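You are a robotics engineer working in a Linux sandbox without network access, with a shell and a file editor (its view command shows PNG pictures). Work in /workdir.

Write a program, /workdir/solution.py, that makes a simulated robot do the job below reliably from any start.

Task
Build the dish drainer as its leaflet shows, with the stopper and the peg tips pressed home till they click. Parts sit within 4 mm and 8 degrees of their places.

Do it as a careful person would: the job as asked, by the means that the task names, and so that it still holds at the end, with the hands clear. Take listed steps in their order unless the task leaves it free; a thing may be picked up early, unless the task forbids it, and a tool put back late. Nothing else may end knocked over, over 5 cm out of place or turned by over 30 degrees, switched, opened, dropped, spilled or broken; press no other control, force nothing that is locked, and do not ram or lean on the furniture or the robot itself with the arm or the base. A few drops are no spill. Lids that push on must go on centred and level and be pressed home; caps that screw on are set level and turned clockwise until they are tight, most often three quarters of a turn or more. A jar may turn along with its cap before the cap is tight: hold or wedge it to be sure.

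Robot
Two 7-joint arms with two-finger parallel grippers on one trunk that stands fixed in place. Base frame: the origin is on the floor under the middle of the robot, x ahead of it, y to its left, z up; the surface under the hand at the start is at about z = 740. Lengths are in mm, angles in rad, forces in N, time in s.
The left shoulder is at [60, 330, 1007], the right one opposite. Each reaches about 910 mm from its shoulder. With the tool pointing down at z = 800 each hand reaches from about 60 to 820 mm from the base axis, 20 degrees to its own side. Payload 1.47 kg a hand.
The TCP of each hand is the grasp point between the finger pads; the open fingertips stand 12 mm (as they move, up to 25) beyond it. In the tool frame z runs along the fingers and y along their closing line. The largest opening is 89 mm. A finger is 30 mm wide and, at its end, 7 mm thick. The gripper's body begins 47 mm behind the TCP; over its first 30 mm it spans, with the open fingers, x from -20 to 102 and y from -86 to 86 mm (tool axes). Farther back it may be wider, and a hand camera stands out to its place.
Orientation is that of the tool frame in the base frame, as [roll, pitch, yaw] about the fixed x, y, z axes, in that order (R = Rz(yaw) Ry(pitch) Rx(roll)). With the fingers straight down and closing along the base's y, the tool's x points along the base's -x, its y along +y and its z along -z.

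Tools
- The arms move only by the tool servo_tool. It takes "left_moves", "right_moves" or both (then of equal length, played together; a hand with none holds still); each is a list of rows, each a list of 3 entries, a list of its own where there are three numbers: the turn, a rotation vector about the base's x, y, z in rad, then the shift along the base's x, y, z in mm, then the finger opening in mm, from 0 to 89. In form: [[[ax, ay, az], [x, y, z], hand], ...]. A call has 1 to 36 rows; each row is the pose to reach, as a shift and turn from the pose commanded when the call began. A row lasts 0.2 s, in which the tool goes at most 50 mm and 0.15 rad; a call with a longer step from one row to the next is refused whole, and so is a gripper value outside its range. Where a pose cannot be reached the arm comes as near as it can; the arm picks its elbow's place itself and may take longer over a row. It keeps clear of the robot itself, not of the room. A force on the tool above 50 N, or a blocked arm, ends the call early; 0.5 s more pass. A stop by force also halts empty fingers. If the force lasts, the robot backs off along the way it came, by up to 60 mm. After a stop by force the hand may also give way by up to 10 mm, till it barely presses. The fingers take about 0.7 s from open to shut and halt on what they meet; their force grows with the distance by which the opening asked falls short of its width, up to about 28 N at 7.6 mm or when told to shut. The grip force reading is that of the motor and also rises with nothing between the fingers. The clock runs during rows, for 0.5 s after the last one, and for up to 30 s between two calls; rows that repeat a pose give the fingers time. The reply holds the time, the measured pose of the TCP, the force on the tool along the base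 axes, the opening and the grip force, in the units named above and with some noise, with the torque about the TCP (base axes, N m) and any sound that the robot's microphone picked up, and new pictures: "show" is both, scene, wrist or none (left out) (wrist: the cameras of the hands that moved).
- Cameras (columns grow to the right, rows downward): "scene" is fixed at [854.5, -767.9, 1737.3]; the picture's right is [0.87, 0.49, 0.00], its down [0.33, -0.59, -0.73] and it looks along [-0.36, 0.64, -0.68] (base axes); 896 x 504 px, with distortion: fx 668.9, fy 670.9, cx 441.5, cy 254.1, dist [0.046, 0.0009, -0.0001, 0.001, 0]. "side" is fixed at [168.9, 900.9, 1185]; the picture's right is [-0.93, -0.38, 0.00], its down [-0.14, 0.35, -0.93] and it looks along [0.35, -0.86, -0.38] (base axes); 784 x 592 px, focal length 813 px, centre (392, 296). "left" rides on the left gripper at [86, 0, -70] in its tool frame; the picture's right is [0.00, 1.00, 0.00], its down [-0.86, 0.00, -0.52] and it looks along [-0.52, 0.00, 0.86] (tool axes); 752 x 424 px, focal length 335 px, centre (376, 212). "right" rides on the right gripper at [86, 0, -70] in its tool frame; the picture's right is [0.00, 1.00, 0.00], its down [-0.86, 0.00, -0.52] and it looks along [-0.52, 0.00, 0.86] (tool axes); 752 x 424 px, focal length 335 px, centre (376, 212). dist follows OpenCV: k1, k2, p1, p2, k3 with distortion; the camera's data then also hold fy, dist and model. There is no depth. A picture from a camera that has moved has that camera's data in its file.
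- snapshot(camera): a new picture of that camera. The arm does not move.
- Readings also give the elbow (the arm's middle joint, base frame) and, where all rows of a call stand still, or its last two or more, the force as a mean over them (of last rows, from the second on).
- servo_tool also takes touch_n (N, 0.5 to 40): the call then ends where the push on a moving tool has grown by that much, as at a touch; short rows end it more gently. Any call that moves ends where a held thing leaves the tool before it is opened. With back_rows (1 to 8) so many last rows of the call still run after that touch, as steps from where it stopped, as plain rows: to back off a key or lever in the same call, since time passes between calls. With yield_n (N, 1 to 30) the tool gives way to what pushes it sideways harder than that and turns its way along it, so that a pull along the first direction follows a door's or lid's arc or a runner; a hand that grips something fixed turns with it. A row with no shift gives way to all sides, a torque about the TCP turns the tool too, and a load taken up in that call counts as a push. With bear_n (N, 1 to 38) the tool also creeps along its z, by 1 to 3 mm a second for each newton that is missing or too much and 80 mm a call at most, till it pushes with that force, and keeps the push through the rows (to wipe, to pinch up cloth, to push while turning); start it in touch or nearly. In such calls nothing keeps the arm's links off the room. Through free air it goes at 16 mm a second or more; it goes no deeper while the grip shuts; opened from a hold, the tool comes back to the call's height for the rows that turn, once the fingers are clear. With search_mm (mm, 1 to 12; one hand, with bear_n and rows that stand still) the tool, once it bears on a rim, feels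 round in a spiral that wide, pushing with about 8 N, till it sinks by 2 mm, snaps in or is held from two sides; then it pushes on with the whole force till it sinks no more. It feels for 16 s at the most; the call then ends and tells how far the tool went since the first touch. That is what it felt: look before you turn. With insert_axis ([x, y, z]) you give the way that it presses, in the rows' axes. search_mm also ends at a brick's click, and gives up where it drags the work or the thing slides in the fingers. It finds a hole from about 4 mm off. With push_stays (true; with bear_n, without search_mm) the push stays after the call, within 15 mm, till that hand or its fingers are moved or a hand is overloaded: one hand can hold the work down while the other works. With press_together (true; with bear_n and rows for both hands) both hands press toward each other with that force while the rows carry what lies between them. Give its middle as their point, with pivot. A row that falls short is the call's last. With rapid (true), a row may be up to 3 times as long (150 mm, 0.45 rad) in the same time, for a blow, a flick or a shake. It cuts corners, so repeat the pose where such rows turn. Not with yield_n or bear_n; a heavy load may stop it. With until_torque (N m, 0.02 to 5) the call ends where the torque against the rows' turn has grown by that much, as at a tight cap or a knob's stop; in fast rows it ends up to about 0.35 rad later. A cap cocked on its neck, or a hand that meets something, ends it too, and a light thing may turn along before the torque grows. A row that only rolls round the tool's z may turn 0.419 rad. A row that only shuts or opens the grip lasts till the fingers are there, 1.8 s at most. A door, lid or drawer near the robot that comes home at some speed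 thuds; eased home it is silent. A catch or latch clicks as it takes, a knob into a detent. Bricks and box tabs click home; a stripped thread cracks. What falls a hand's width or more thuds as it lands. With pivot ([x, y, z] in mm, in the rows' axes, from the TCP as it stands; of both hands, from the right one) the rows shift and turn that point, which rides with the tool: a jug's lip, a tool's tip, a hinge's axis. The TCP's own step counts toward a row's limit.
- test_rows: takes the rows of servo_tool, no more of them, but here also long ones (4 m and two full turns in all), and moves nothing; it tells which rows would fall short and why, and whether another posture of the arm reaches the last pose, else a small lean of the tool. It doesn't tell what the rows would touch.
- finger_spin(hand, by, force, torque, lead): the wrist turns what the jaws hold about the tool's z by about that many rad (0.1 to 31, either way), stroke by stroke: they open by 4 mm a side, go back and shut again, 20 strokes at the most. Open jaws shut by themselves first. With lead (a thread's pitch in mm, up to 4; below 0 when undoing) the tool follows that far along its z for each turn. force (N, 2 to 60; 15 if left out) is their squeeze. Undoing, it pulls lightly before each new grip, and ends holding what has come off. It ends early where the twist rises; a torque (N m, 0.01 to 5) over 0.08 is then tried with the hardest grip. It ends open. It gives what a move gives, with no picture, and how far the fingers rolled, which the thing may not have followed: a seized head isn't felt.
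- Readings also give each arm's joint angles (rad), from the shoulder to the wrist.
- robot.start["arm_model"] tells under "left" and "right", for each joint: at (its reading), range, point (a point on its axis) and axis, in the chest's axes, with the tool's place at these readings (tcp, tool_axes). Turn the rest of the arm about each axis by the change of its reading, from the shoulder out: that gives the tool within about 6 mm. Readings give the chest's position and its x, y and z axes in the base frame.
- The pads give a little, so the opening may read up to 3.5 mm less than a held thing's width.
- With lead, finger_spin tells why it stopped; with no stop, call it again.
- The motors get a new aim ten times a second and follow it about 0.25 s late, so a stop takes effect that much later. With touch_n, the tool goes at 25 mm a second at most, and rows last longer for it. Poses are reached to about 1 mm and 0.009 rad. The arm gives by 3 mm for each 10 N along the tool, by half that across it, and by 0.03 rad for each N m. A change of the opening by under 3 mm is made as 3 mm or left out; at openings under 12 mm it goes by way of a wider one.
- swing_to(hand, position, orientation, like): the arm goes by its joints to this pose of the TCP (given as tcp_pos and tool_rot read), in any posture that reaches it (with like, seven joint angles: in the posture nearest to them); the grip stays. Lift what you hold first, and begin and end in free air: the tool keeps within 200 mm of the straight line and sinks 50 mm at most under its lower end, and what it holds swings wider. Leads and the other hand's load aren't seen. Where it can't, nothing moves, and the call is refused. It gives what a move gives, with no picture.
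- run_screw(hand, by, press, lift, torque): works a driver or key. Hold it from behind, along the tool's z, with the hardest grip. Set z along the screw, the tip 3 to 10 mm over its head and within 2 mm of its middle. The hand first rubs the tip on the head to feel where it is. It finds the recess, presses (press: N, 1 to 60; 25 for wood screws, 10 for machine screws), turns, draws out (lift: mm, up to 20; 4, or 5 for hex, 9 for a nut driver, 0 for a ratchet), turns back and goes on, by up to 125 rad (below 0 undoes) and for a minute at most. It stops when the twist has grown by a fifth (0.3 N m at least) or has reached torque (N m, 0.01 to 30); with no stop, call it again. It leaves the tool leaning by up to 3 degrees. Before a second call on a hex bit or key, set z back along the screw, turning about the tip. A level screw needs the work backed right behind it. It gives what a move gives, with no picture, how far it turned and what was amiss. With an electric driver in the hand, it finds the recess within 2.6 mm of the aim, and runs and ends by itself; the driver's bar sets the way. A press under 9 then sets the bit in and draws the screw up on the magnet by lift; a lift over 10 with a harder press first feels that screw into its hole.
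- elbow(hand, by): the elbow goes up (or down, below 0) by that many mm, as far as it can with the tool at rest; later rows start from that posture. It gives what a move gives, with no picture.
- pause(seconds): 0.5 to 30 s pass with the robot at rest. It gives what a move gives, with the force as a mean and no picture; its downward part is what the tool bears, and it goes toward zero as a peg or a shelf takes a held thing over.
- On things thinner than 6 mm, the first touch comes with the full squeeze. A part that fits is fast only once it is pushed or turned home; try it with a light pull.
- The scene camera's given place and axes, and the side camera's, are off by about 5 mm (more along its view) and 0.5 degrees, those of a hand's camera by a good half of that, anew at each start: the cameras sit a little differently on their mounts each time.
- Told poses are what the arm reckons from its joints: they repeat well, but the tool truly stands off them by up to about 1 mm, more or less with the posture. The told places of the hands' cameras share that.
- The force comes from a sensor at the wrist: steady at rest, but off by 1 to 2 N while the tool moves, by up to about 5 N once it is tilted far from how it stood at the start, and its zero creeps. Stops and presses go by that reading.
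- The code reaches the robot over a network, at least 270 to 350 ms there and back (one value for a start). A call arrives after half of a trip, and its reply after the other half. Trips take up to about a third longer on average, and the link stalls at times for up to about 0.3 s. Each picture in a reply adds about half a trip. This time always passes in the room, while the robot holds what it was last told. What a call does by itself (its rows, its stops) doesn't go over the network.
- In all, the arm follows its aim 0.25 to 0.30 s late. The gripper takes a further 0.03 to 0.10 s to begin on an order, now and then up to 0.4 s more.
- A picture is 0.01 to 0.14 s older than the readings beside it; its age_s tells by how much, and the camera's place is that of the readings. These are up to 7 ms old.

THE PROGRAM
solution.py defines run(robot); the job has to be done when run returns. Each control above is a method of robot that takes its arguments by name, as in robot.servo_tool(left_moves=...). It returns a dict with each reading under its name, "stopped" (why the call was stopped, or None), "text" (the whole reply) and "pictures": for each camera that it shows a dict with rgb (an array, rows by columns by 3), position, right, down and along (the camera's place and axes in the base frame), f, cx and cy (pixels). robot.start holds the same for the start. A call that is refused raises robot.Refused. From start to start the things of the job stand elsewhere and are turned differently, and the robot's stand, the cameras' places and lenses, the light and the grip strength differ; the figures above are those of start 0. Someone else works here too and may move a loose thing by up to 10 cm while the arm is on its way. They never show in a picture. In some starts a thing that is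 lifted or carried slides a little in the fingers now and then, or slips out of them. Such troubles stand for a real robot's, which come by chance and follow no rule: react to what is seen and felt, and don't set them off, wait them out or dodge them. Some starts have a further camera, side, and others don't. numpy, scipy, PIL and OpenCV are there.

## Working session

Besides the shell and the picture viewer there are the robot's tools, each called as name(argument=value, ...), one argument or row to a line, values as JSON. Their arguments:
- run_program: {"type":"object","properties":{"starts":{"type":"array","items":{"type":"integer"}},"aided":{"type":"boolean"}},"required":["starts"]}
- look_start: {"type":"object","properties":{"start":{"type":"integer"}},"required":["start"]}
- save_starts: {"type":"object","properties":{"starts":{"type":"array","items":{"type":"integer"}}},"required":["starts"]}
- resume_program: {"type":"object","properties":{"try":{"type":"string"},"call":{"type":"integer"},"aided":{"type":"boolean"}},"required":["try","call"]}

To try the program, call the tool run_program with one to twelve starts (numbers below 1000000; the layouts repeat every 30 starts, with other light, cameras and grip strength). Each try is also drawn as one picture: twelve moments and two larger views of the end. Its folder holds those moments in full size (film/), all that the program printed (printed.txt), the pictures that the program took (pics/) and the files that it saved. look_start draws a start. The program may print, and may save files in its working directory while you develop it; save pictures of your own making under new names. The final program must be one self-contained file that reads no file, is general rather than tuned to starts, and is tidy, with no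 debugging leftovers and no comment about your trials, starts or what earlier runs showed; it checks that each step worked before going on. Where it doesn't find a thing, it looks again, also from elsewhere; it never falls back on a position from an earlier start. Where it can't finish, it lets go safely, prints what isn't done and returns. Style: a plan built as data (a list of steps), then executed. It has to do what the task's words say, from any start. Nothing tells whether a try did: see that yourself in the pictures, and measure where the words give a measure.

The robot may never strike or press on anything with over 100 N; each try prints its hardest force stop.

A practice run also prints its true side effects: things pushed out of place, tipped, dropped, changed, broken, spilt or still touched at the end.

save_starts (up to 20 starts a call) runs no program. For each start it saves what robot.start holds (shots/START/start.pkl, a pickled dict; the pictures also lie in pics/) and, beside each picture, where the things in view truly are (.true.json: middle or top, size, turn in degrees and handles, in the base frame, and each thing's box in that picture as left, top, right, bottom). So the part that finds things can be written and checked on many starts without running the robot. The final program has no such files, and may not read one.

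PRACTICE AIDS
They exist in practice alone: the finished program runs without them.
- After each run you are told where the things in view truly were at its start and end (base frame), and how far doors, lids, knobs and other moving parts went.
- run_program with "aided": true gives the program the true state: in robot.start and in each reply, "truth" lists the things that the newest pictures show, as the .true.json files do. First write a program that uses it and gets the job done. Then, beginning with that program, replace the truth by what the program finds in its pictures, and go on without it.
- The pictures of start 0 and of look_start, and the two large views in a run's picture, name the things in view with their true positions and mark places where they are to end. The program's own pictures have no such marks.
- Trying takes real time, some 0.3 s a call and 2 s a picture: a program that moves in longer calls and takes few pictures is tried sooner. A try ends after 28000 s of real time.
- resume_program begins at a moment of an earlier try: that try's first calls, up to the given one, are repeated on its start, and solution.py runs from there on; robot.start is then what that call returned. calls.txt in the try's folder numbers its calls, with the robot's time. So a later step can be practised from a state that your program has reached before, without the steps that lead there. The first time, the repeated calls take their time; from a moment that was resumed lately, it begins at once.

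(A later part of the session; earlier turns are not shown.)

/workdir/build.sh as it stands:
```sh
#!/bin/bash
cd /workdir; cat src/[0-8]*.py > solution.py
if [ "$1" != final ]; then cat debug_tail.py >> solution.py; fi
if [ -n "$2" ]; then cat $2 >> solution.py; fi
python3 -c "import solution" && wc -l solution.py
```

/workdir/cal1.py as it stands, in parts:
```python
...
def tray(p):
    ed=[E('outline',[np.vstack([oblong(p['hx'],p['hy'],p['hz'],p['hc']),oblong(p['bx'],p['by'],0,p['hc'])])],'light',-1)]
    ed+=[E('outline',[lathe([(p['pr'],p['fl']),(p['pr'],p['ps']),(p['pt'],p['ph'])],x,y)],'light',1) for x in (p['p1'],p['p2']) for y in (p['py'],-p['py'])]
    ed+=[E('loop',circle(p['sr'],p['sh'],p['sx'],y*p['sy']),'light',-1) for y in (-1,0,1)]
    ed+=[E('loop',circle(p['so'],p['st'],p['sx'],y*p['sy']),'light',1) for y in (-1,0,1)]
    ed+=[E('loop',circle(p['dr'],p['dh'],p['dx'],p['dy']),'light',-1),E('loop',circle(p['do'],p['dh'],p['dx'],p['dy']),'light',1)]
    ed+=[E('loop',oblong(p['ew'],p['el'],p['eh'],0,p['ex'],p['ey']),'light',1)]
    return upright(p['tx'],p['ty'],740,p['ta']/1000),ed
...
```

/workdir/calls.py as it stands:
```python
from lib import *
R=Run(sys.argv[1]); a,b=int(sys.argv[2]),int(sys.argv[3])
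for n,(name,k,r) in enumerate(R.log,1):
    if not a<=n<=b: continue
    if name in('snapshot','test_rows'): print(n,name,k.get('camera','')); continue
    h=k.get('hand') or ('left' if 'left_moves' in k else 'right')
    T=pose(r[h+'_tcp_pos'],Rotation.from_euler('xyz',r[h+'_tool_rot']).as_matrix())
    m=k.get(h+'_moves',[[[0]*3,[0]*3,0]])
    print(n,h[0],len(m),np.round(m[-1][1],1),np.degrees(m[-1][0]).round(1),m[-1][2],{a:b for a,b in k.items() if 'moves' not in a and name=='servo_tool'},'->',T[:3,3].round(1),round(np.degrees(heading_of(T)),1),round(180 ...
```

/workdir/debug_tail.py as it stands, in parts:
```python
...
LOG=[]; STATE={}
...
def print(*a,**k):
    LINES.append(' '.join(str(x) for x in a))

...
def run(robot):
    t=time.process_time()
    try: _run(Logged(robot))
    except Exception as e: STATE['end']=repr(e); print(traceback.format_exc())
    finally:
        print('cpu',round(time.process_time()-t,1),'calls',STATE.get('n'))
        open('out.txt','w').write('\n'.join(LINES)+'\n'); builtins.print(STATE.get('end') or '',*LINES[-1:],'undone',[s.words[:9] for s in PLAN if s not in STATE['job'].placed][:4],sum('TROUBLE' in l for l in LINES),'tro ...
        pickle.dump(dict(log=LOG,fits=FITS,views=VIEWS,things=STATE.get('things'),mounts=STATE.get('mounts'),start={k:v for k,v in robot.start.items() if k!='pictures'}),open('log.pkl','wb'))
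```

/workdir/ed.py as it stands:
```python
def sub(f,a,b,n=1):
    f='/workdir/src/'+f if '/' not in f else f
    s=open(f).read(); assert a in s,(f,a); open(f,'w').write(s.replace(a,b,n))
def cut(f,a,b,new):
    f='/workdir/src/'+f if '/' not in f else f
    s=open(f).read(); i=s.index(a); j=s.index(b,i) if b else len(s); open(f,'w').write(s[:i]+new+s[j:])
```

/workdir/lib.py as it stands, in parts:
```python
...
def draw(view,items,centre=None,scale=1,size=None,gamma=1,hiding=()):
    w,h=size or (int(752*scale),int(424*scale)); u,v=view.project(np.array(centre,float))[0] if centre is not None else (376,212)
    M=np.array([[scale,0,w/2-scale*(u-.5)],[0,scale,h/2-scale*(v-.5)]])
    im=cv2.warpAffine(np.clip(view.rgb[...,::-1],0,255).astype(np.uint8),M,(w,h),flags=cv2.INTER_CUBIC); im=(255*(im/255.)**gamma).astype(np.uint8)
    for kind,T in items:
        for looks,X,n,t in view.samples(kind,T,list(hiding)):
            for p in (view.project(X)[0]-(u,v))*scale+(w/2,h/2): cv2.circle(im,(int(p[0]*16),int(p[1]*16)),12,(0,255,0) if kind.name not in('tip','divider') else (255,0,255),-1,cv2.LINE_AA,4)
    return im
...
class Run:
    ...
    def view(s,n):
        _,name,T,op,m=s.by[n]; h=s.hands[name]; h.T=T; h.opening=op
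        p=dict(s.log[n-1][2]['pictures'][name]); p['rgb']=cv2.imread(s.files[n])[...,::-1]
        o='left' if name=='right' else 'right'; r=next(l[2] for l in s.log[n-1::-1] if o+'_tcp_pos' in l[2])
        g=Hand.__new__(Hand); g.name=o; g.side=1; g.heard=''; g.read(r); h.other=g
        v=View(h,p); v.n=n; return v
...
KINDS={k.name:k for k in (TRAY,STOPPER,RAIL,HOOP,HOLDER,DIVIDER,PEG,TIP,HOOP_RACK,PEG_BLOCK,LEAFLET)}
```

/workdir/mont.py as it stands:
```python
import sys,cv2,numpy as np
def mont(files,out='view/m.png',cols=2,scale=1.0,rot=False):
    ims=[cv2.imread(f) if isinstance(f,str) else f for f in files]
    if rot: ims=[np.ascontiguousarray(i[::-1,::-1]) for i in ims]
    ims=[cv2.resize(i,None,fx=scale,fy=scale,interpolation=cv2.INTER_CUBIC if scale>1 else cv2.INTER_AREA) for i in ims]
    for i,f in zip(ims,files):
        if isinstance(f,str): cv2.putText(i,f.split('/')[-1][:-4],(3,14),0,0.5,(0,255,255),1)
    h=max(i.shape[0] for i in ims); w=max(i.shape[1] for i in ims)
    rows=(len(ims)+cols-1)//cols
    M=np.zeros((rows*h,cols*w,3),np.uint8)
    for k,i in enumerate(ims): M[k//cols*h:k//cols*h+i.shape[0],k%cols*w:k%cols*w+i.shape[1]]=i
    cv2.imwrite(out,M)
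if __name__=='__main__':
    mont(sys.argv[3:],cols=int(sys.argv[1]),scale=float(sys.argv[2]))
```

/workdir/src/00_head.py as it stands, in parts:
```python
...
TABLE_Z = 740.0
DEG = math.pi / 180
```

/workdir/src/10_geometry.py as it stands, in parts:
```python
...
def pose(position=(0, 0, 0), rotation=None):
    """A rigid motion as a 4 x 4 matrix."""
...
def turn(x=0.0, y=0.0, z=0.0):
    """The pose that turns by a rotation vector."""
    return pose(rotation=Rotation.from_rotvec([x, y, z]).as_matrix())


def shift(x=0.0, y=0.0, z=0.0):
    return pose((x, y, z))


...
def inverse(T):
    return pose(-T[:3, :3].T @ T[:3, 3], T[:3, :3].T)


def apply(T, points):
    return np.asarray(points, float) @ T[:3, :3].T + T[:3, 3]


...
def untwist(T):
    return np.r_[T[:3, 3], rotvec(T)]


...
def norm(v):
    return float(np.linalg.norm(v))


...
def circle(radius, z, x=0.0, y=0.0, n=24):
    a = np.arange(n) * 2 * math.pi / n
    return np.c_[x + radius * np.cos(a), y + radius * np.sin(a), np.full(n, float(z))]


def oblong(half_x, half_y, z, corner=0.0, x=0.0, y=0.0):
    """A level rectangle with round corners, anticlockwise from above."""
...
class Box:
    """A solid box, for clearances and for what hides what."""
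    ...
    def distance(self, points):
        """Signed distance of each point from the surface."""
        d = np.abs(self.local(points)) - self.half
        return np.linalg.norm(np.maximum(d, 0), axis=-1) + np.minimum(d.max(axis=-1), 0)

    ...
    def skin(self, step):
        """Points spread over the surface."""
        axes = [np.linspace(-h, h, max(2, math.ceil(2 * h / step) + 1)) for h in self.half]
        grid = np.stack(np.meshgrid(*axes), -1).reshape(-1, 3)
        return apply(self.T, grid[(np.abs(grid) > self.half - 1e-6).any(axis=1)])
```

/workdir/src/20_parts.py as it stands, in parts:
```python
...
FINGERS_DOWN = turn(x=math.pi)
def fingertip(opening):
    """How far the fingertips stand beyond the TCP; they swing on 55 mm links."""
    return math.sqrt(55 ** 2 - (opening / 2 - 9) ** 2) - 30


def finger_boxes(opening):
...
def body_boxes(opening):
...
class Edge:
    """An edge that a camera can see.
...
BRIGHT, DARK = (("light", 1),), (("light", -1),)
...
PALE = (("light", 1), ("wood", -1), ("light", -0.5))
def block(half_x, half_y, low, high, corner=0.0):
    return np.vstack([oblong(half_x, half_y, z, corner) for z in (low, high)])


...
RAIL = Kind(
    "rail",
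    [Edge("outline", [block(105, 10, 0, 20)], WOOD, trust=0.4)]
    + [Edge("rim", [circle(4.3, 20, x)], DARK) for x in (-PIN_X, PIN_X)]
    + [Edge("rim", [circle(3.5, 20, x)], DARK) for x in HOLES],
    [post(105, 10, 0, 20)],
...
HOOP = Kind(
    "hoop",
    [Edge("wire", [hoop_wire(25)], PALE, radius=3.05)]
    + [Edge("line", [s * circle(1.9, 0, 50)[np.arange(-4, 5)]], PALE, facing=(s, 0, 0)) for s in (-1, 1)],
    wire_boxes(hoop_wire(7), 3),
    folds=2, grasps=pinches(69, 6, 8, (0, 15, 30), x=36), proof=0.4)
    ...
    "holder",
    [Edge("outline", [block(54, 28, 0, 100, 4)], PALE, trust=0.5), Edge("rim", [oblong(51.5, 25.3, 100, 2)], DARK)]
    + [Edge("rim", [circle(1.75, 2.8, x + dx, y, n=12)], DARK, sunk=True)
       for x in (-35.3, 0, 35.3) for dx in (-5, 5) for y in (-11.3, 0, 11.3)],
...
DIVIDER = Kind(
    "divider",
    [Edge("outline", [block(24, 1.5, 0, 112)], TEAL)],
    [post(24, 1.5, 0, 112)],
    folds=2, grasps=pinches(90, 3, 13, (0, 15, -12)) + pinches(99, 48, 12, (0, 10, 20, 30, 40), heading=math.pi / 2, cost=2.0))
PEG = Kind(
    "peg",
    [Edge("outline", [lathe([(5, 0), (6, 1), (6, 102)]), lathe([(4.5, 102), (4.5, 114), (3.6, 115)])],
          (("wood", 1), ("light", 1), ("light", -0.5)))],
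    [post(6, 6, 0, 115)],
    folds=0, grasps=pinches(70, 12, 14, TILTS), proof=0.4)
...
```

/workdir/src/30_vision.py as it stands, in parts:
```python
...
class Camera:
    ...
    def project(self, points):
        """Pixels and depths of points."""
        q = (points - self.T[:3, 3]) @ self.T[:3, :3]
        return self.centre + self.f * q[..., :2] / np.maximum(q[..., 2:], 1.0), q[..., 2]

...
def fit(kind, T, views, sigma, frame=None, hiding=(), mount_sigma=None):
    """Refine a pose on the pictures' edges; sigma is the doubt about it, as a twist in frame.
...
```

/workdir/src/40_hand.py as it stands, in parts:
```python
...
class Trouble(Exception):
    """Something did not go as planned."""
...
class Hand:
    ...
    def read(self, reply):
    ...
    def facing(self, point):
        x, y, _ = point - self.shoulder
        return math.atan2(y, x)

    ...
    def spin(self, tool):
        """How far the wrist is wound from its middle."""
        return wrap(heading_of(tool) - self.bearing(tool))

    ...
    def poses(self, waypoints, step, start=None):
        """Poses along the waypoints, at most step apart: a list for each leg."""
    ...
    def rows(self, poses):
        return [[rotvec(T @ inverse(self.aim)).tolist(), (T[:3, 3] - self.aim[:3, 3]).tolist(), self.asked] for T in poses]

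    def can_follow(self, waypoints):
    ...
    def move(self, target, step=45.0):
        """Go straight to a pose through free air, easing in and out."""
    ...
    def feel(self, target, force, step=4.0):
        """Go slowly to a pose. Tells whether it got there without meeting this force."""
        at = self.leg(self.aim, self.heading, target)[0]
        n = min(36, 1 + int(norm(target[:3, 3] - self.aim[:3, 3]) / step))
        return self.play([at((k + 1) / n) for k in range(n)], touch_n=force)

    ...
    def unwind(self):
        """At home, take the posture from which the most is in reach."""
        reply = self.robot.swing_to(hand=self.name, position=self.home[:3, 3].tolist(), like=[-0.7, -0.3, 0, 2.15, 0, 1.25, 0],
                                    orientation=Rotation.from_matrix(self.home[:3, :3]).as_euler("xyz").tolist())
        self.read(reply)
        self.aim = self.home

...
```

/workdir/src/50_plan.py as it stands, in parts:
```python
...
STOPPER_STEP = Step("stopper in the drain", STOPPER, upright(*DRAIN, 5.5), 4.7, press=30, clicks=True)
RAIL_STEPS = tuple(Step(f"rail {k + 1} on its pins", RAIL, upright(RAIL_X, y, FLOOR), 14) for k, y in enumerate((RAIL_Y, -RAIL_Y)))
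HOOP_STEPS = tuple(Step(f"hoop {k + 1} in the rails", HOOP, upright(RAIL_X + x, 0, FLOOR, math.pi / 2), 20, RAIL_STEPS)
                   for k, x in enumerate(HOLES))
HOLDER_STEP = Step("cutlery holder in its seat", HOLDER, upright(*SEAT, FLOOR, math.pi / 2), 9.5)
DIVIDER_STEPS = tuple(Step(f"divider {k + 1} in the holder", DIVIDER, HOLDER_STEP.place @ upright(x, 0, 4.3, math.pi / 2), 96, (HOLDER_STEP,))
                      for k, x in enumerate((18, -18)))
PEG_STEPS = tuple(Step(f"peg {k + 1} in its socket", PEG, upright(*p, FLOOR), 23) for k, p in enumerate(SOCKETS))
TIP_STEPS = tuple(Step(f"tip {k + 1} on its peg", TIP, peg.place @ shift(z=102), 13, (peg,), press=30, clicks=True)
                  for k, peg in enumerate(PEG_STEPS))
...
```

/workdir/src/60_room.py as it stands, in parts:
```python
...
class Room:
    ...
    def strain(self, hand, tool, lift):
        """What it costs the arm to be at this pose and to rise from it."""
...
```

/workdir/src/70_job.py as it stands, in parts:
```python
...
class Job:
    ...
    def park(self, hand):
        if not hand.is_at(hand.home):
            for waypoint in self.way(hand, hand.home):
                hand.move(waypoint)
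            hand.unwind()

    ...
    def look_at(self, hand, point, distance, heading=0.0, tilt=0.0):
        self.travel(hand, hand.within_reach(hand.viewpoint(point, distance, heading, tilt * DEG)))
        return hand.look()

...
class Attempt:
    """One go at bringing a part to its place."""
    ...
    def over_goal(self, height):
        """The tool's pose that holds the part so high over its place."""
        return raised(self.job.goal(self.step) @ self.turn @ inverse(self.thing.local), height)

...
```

```bash
cd /workdir; cat > t8.py <<'EOF'
from lib import *
# t8 run:n ... : draw the best multi-view fit logged at call n
ims=[]
for a in sys.argv[1:]:
    d,n=a.split(':'); R=Run(d)
    fs=[f for f in R.fits if f[0]==int(n) and f[1] not in('tray',)]; m=max(len(f[9]) for f in fs); f=max((f for f in fs if len(f[9])==m),key=lambda f:f[4])
    for vn,hn,tool,op,m in f[9]:
        v=R.view(vn); v.tool=tool
        k=KINDS[f[1]]; c=apply(f[3],(0,0,k.height*.4)); z=v.project(c)[1]
        ims.append(draw(v,[(k,f[3])],c,min(4,z/335*330/max(k.height*1.4,60)),(310,340),hiding=[Box(a,b) for a,b in f[8]]))
        cv2.putText(ims[-1],a,(3,14),0,0.5,(0,255,255),1)
mont(ims,cols=4)
EOF
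grep -B1 "afresh [0-9]" runs/018_start16/out.txt | grep "fit holder" | cut -c1-12 | head -1; python3 t8.py 018_start16:353 018_start17:226 018_start19:309 018_start16:414
```

```text
    #414 fit
```

View /workdir/view/m.png

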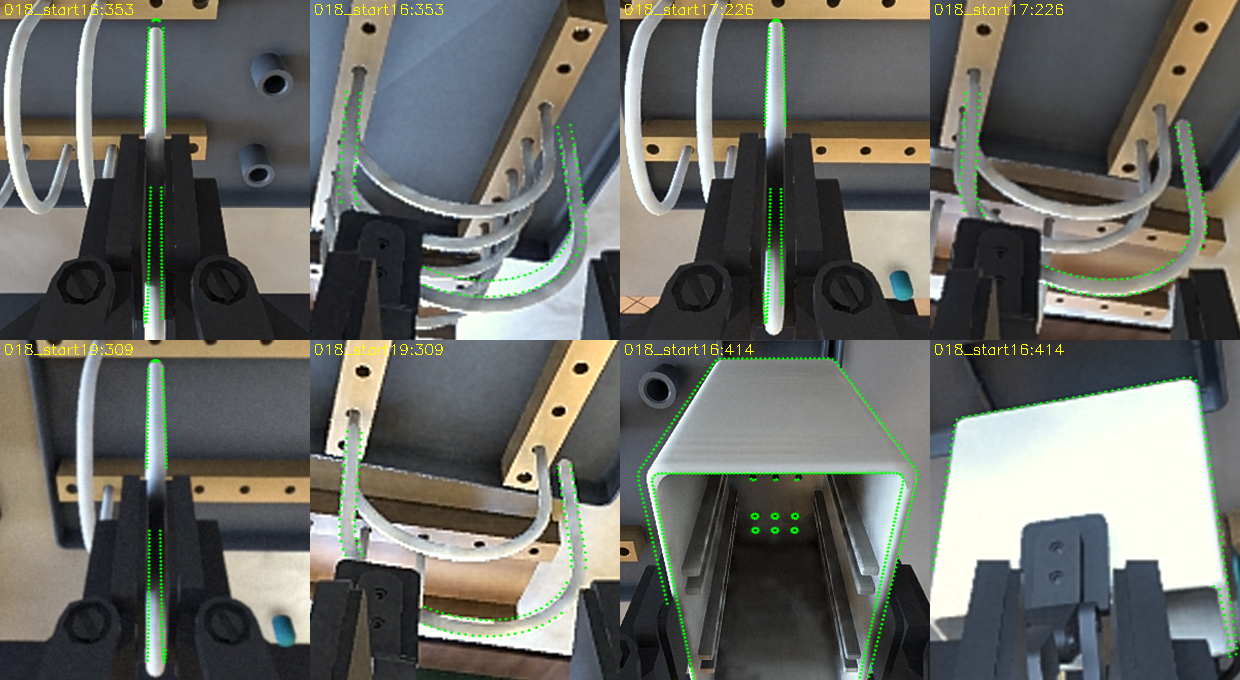

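```bash
cd /workdir; cat > tune.py <<'EOF'
from lib import *
name=sys.argv[1]; cases=[]
for d in sys.argv[2:]:
    R=Run(d); seen=set()
    for f in R.fits:
        if f[1]==name and f[10].startswith(('confirm','measure<','let_go')) and f[4]>0.45 and f[0] not in seen and len(seen)<5:
            seen.add(f[0]); v=R.view(f[9][0][0]); v.tool=f[9][0][2]
            cases.append((f[3],v,np.maximum(f[6],[.8,.8,.5,.002,.002,.004]),f[7],[Box(a,b) for a,b in f[8]]))
def holder(p):
    hx,hy,c,top,ch,ix,iy,ic,iz,hz,bot=p
    return [Edge("outline",[np.vstack([block(hx,hy,bot,top-ch,c),oblong(hx-ch,hy-ch,top,max(c-ch,.1))])],PALE,trust=.5),Edge("rim",[oblong(ix,iy,iz,ic)],DARK)]+[Edge("rim",[circle(1.75,hz,x+dx,y,n=12)],DARK,sunk=True) for x in (-35.3,0,35.3) for dx in (-5,5) for y in (-11.3,0,11.3)]
P={'holder':(holder,[54,28,4,100,.6,51.5,25.3,2,100,2.8,0],[.3,.3,1,.4,.4,.3,.3,.7,.4,.8,.6])}
make,p,st=P[name]; p=np.array(p,float); K=KINDS[name]
import builtins
rt=rough_twist
import lib; lib.rough_twist=lambda *a: np.zeros(6)
def score(p):
    K.edges=make(p); return np.mean([fit(K,T,[v],s,fr,h).support for T,v,s,fr,h in cases])
best=score(p); print(len(cases),best)
for rnd in range(3):
    for i in range(len(p)):
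        for sg in (1,-1):
            moved=False
            while True:
                q=p.copy(); q[i]+=sg*st[i]/(1+rnd*.5); s=score(q)
                if s>best+5e-4: p,best,moved=q,s,True
                else: break
            if moved: break
    print(round(best,3),p)
EOF
timeout 550 python3 tune.py holder 018_start14 018_start15 018_start16 018_start18 015_start12 & 
python3 - <<'EOF'
from lib import *
R=Run('018_start16'); g=HOOP.grasps[0]; res=[]
for f in R.fits:
    if f[0]==353 and f[1]=='hoop' and len(f[9])==2:
        e=untwist(inverse(f[9][0][2])@f[3]@g.tool)*(1,1,1,57.3,57.3,57.3); res.append((round(f[4],2),e.round(1).tolist()))
for r in sorted(res,reverse=True)[:8]: print(r)
EOF
grep "fit tray.*aside" runs/018_start16/out.txt | head -2 | cut -c1-150; wait
```

```text
(np.float64(0.61), [0.7, 0.0, 8.1, 0.1, 1.7, 0.3])
(np.float64(0.61), [-0.3, -0.0, 7.6, 0.1, 2.5, 0.4])
(np.float64(0.61), [-1.1, 0.0, 7.2, 0.1, 3.2, 0.4])
(np.float64(0.6), [0.3, -0.0, 7.9, 0.1, 2.0, 0.5])
(np.float64(0.6), [-0.3, -0.0, 7.8, 0.1, 2.4, 0.5])
(np.float64(0.6), [-0.4, 0.0, 7.5, 0.1, 2.6, 0.4])
(np.float64(0.59), [-1.1, 0.0, 7.2, 0.1, 3.2, 0.5])
(np.float64(0.57), [3.7, 0.0, 16.0, 0.1, -4.5, 0.2])
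    #349 fit tray      [501.5 115.1 740.3 -89.9   0.1] d=[-1.  -0.5 -0.3] [-0.   0.   0.1] sup 0.80 e 0.80 n 368 view_from_aside<measure_afresh<put
    #371 fit tray      [502.1 114.6 740.3 -89.9   0.1] d=[-0.3  0.2 -0.3] [-0.  0. -0.] sup 0.82 e 0.83 n 379 view_from_aside<measure_afresh<put
25 0.6648160746692257
0.678 [ 54.   28.    4.  100.4   0.6  51.5  25.3   2.7 100.    3.6   0. ]
0.679 [ 54.    28.     4.   100.4    0.6   51.5   25.3    2.7  100.     4.13   0.  ]
0.679 [ 54.    28.     4.   100.4    0.6   51.5   25.3    2.7  100.     4.13   0.  ]
```

```bash
cd /workdir; cat > exp4.py <<'EOF'
def run(robot):
    job=Job(robot); L,Rr=job.hands
    for h in job.hands: h.asked=20.; job.park(h)
    lie=turn(x=90*DEG)   # part frame -> lying frame: part y up, part z along -y
    def A(x,z,closing,w,flip):
        # straight down on the lying part at part point (x,0,z)
        T=shift(x,-z,-2)@turn(z=(closing+flip)*DEG)@FINGERS_DOWN@shift(z=-fingertip(w))
        return inverse(lie)@T
    cases=[('hoop',[A(-50,25,90,6,f) for f in(0,180)],HOOP.grasps[0].tool),
           ('peg',[A(0,25,90,12,0)],PEG.grasps[0].tool),
           ('divider',[A(0,25,90,48,0)],DIVIDER.grasps[0].tool),
           ('rail',[A(-60,10,180,20,0)],RAIL.grasps[8].tool)]
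    for name,As,B in cases:
        for a in As:
            best=None
            for be,ga,sp in product((0,25,50),(-30,0,30),(30,45,60)):
                W=shift(450,0,950)@turn(z=ga*DEG)@turn(y=-be*DEG)
                dA,dB=np.array([0,-math.sin(sp*DEG),-math.cos(sp*DEG)]),np.array([0,math.cos(sp*DEG),-math.sin(sp*DEG)])
                Rm=Rotation.align_vectors([dA,dB],[a[:3,2],B[:3,2]])[0].as_matrix()
                M=W@pose(rotation=Rm)@shift(*-(a[:3,3]+B[:3,3])/2)
                c=job.room.strain(L,M@a,0)+job.room.strain(Rr,M@B,0)+abs(sp-45)/30
                if best is None or c<best[0]: best=c,M,(be,ga,sp)
            c,M,par=best
            cloud=np.vstack([b.moved(M@a).skin(8) for b in finger_boxes(20)+body_boxes(20)])
            gap=min(b.moved(M@B).distance(cloud).min() for b in finger_boxes(20)+body_boxes(20))
            out=[name,round(c,1),par,'gap',round(gap),'spins',round(L.spin(M@a)/DEG),round(Rr.spin(M@B)/DEG)]
            try:
                out.append(L.can_follow([M@a])); L.move(M@a)
                out.append(Rr.can_follow([M@B@shift(z=-90)])); Rr.move(M@B@shift(z=-90))
                t=robot.test_rows(right_moves=Rr.rows([M@B@shift(z=-z) for z in (60,40,20,0)]))['text']; out.append(t[:170])
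                Rr.feel(M@B,5); out.append(untwist(inverse(M@B)@Rr.T)[:3].round(0)); robot.snapshot(camera='scene'); robot.snapshot(camera='right')
                Rr.move(M@B@shift(z=-90))
            except Trouble as e: out.append(e)
            builtins.print(*out)
            for h in (Rr,L):
                try: job.park(h)
                except Trouble as e: builtins.print(e); h.unwind()
EOF
./build.sh dbg exp4.py
```

```text
1490 solution.py
```

run_program(
  starts=[0],
)

```text
start 0: the program ran to its end; ended at 195 s after 73 calls; force stops 0; side effects: none; picture: runs/019_start0/film.png
truly, at the start (base frame, mm): bamboo rail middle [284.0, 254.0, 750.0], turned -93.0 degrees; bamboo rail middle [276.0, -55.0, 750.0], turned -104.0 degrees; plate hoop middle [405.0, 379.0, 794.0], turned 4.0 degrees; plate hoop middle [441.0, 381.0, 794.0], turned 4.0 degrees; plate hoop middle [477.0, 384.0, 794.0], turned 4.0 degrees; plate hoop middle [513.0, 387.0, 794.0], turned 4.0 degrees; plate hoop middle [549.0, 389.0, 794.0], turned 4.0 degrees; plate hoop middle [585.0, 392.0, 794.0], turned 4.0 degrees; glass peg middle [485.0, -259.0, 801.0], turned 93.0 degrees; glass peg middle [440.0, -261.0, 801.0], turned 93.0 degrees; glass peg middle [395.0, -264.0, 801.0], turned 93.0 degrees; cream cutlery holder middle [502.0, -124.0, 790.0], turned -109.0 degrees; divider middle [529.0, -257.0, 800.0], turned -87.0 degrees; divider middle [574.0, -255.0, 800.0], turned -87.0 degrees; peg tip middle [358.0, -327.0, 750.0], turned -158.0 degrees; peg tip middle [360.0, -154.0, 750.0], turned -176.0 degrees
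truly, at the end (base frame, mm): bamboo rail middle [284.0, 254.0, 750.0], turned -93.0 degrees; bamboo rail middle [276.0, -55.0, 750.0], turned -104.0 degrees; plate hoop middle [405.0, 379.0, 794.0], turned 4.0 degrees; plate hoop middle [441.0, 381.0, 794.0], turned 4.0 degrees; plate hoop middle [477.0, 384.0, 794.0], turned 4.0 degrees; plate hoop middle [513.0, 387.0, 794.0], turned 4.0 degrees; plate hoop middle [549.0, 389.0, 794.0], turned 4.0 degrees; plate hoop middle [585.0, 392.0, 794.0], turned 4.0 degrees; glass peg middle [485.0, -259.0, 801.0], turned 93.0 degrees; glass peg middle [440.0, -261.0, 801.0], turned 93.0 degrees; glass peg middle [395.0, -264.0, 801.0], turned 93.0 degrees; cream cutlery holder middle [502.0, -124.0, 790.0], turned -109.0 degrees; divider middle [529.0, -257.0, 800.0], turned -87.0 degrees; divider middle [574.0, -255.0, 800.0], turned -87.0 degrees; peg tip middle [358.0, -327.0, 750.0], turned -158.0 degrees; peg tip middle [360.0, -154.0, 750.0], turned -176.0 degrees
hoop 1.5 (0, -30, 45) gap 52 spins 76 -52 True True every row is in reach [-0. -0.  1.]
hoop 0.6 (0, 30, 30) gap 52 spins -22 16 True True every row is in reach [-0. -0. -0.]
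peg 1.7 (0, -30, 45) gap 30 spins 77 -58 True True every row is in reach [ 0. -1. -0.]
divider 1.6 (0, -30, 45) gap 49 spins 76 -57 True True every row is in reach [-0. -0. -0.]
rail 2.7 (0, 30, 45) gap 47 spins -114 10 True True every row is in reach [-0. -0.  1.]
```

```bash
cd /workdir; ls runs/019_start0/pics/*.png | tr '\n' ' ' | sed 's/runs.019_start0.pics.//g'; python3 - <<'EOF'
from mont import mont; import glob,cv2
f=sorted(glob.glob('runs/019_start0/pics/*scene.png'))[1:]; g=sorted(glob.glob('runs/019_start0/pics/*right.png'))[1:]
mont([cv2.resize(cv2.imread(x),(600,338)) for x in (f[1],g[1],f[2],g[2])],cols=2)
EOF
```

```text
000_left.png 000_right.png 000_scene.png 000_side.png 019_scene.png 020_right.png 037_scene.png 038_right.png 054_scene.png 055_right.png 070_scene.png 071_right.png 087_scene.png 088_right.png 
```

View /workdir/view/m.png

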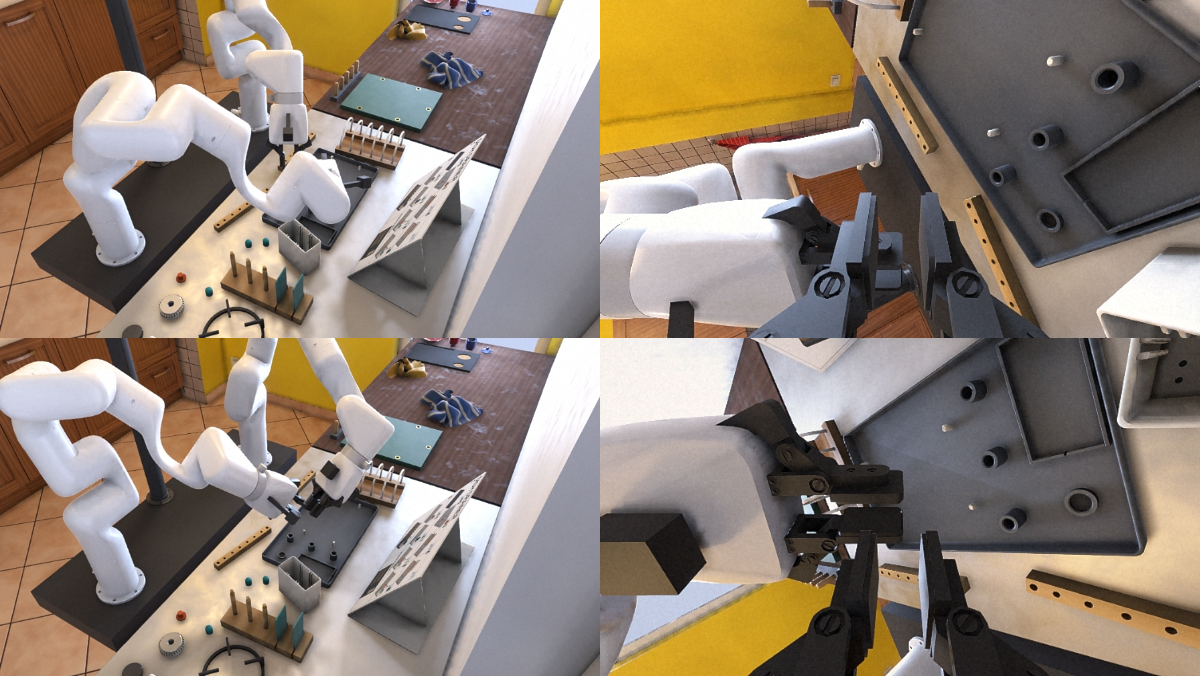

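```bash
cd /workdir; python3 calls.py 018_start19 119 123 | cut -c1-100; python3 calls.py 018_start19 152 156 | cut -c1-100;  python3 calls.py 018_start19 330 334 | cut -c1-100; grep "fit rail.*sightings" runs/018_start19/out.txt | awk '{print $1}' | uniq | tr '\n' ' '; python3 - <<'EOF'
from lib import *
R=Run('018_start19'); ns=[v[0] for v in R.views if 334<v[0]<365][:5]; print(ns)
mont([cv2.imread(R.files[n])[:,60:690] for n in ns[1:5]],cols=2)
EOF
```

```text
119 l 4 [ 0.4  0.1 -0. ] [ 0.   0.  -0.1] 8.0 {} -> [322.2  61.4 769.3] -91.3 0.1 op 20.0 F [0.6, 0.
120 l 9 [ 0.  0. 34.] [-0.  0.  0.] 8.0 {'touch_n': 15} -> [322.2  61.4 803.1] -91.4 0.1 op 20.0 F [
121 test_rows 
122 l 2 [ 0.   0.  26.1] [-0. -0.  0.] 8.0 {} -> [322.8  61.5 828.9] -91.4 0.1 op 20.0 F [0.3, 0.1, 
123 l 10 [229.3 121.8   0. ] [-0.1 -0.   1.6] 8.0 {} -> [534.4 174.2 829.7] -90.0 0.3 op 8.8 F [0.1,
152 r 9 [ 0.  0. 34.] [ 0. -0.  0.] 8.0 {'touch_n': 15} -> [326.9 369.9 807.7] 99.7 30.0 op 20.0 F [
153 test_rows 
154 r 4 [ 0.   0.  75.7] [-0. -0.  0.] 8.0 {} -> [326.7 369.9 883.7] 100.1 30.1 op 20.0 F [-0.2, -0.
155 r 5 [-45.7 -97.7  -0.1] [-0.  -0.1 -4.9] 8.0 {} -> [280.9 271.3 882.9] 95.0 30.1 op 20.0 F [-0.5
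156 r 11 [270.8 -94.5   0.1] [-0.1 -0.1 -4.7] 8.0 {} -> [437.7 217.1 883. ] 92.5 30.1 op 7.5 F [-0.4
330 l 4 [-3.6 -0.2 -0. ] [-0.  0. -0.] 0.0 {} -> [487.5 439.  837.7] 93.4 0.4 op 6.0 F [1.0, 0.3, 0.
331 l 11 [ 0.   0.  42.2] [ 0. -0.  0.] 0.0 {'touch_n': 15} -> [486.7 439.5 879.4] 93.3 0.2 op 6.0 F
332 test_rows 
333 l 4 [ 0.   0.  87.1] [-0.  0.  0.] 0.0 {} -> [486.6 439.7 967.1] 93.3 0.1 op 6.0 F [-0.1, 0.2, -
334 l 19 [  50.3 -241.5   -0.1] [ -0.1   0.2 -93. ] 0.0 {} -> [505.  351.3 966.9] 59.4 0.3 op 0.0 F 
#139 #177 #223 [336, 344, 349, 355, 360]
```

View /workdir/view/m.png

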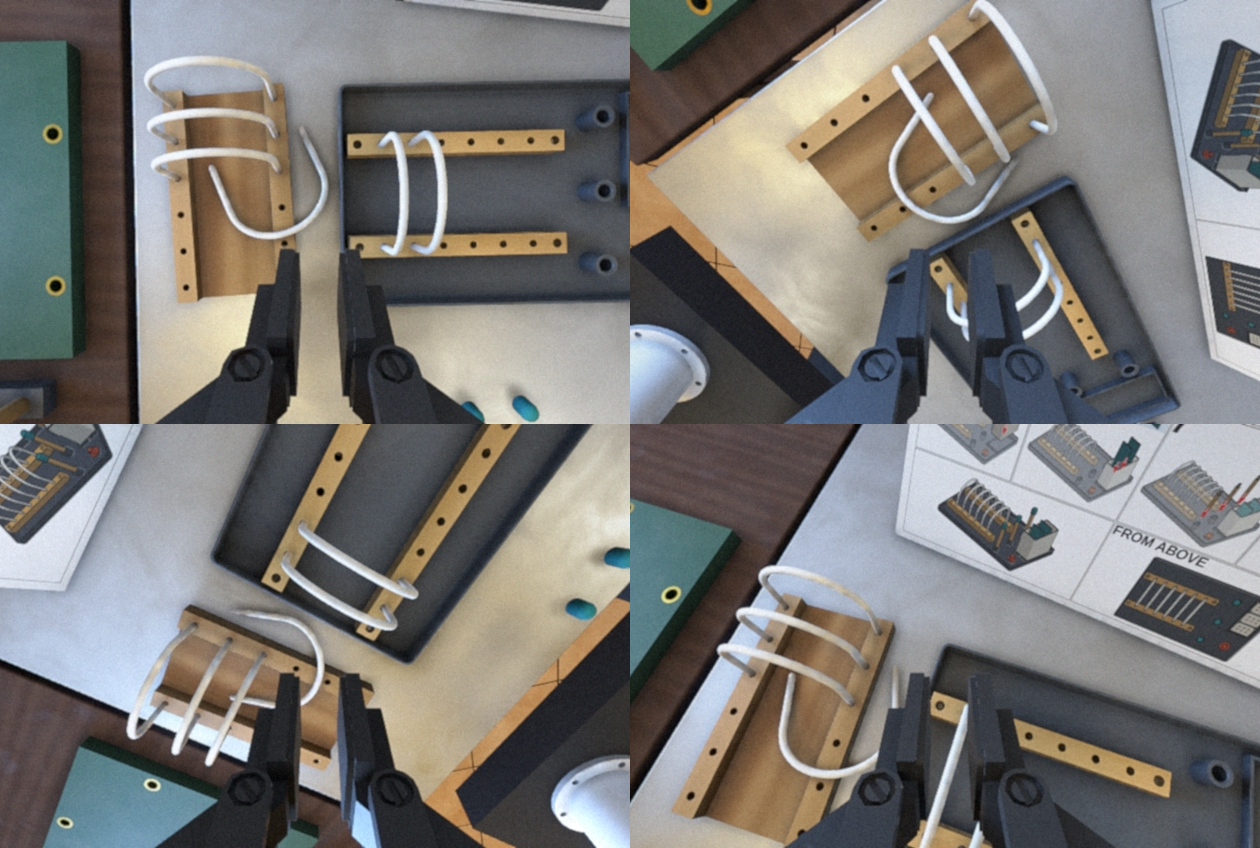

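```bash
cd /workdir; cat > /tmp/e.py <<'EOF'
from ed import *
sub('20_parts.py','''    [Edge("outline", [block(54, 28, 0, 100, 4)], PALE, trust=0.5), Edge("rim", [oblong(51.5, 25.3, 100, 2)], DARK)]
    + [Edge("rim", [circle(1.75, 2.8,''','''    [Edge("outline", [np.vstack([block(54, 28, 0, 99.8, 4), oblong(53.4, 27.4, 100.4, 3.4)])], PALE, trust=0.5),
     Edge("rim", [oblong(51.5, 25.3, 100, 2.7)], DARK)]
    + [Edge("rim", [circle(1.75, 4,''')
sub('/workdir/debug_tail.py',"pickle.dump(dict(log=LOG,","pickle.dump(dict(notes=NOTES,log=LOG,")
sub('/workdir/debug_tail.py',"FITS=[]\n","FITS=[]; NOTES=[]\n")
EOF
python3 /tmp/e.py; cat > exp5.py <<'EOF'
# drop parts on purpose and record the search views
RND=np.random.default_rng(int(abs(hash(time.time()))%1e6))
_put=Attempt.put; DROPPED=[]
def _dput(self):
    job=self.job; odd=job.tray.T[1,3]<40
    steps=[STOPPER_STEP,RAIL_STEPS[1],RAIL_STEPS[1],HOLDER_STEP,PEG_STEPS[1],PEG_STEPS[1],TIP_STEPS[0],TIP_STEPS[0]] if odd else [HOOP_STEPS[0],HOOP_STEPS[2],HOOP_STEPS[3],DIVIDER_STEPS[0],DIVIDER_STEPS[0],PEG_STEPS[1],TIP_STEPS[0],TIP_STEPS[1]]
    if DROPPED.count(self.step)>=steps.count(self.step): return _put(self)
    DROPPED.append(self.step); hand=self.hand
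    way=job.way(hand,self.over_goal(self.step.entry+25))
    hand.move(way[0]); poses=sum(hand.poses(way[1:-1],40),[])[:30]; k=int(RND.integers(0,max(1,len(poses)-2)))
    rows=hand.rows((poses+poses[-1:]*3)[:k+3])
    for r in rows[k:]: r[2]=min(89.,self.grasp.width+25)
    hand.asked=rows[-1][2]
    hand.read(job.robot.servo_tool(**{hand.name+'_moves':rows})); hand.aim=hand.T
    print('  INJECT drop',k,len(poses)); raise Trouble('dropped')
Attempt.put=_dput
def _search(self,thing):
    middle=np.r_[thing.T[:2,3],TABLE_Z]; hand=min(self.hands,key=lambda h:norm(h.shoulder-middle)); self.room.things.remove(thing); ns=[]; hand.asked=14.
    for spin,tilt in ((0,31),(60,8),(-60,8),(20,55)):
        ns.append(self.look_at(hand,middle,350,hand.facing(middle)+hand.side*spin*DEG,tilt).n)
    NOTES.append((thing.kind.name,thing.T,ns,[(t.kind.name,t.T) for t in self.room.things])); self.room.things.append(thing)
    return False
Job.search=_search
EOF
./build.sh dbg exp5.py; grep -h "found tray" runs/01[5-8]*/out.txt | cut -c1-36 | tr '\n' ' '
```

```text
1477 solution.py
  found tray [601.9  65.  741.3 -90.   found tray [502.2  14.6 739.4 -90.   found tray [602.1  64.9 739.9 -90.   found tray [502.3  14.6 739.8 -90.   found tray [602.  115.  740.8 -90.   found tray [452.4  14.8 739.6 -89.   found tray [551.8 -34.8 739.2 -89.   found tray [501.8 114.8 740.3 -90.   found tray [552.1  65.4 740.5 -89.   found tray [601.8  14.8 740.5 -89.   found tray [502.1 115.1 740.  -90. 
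```

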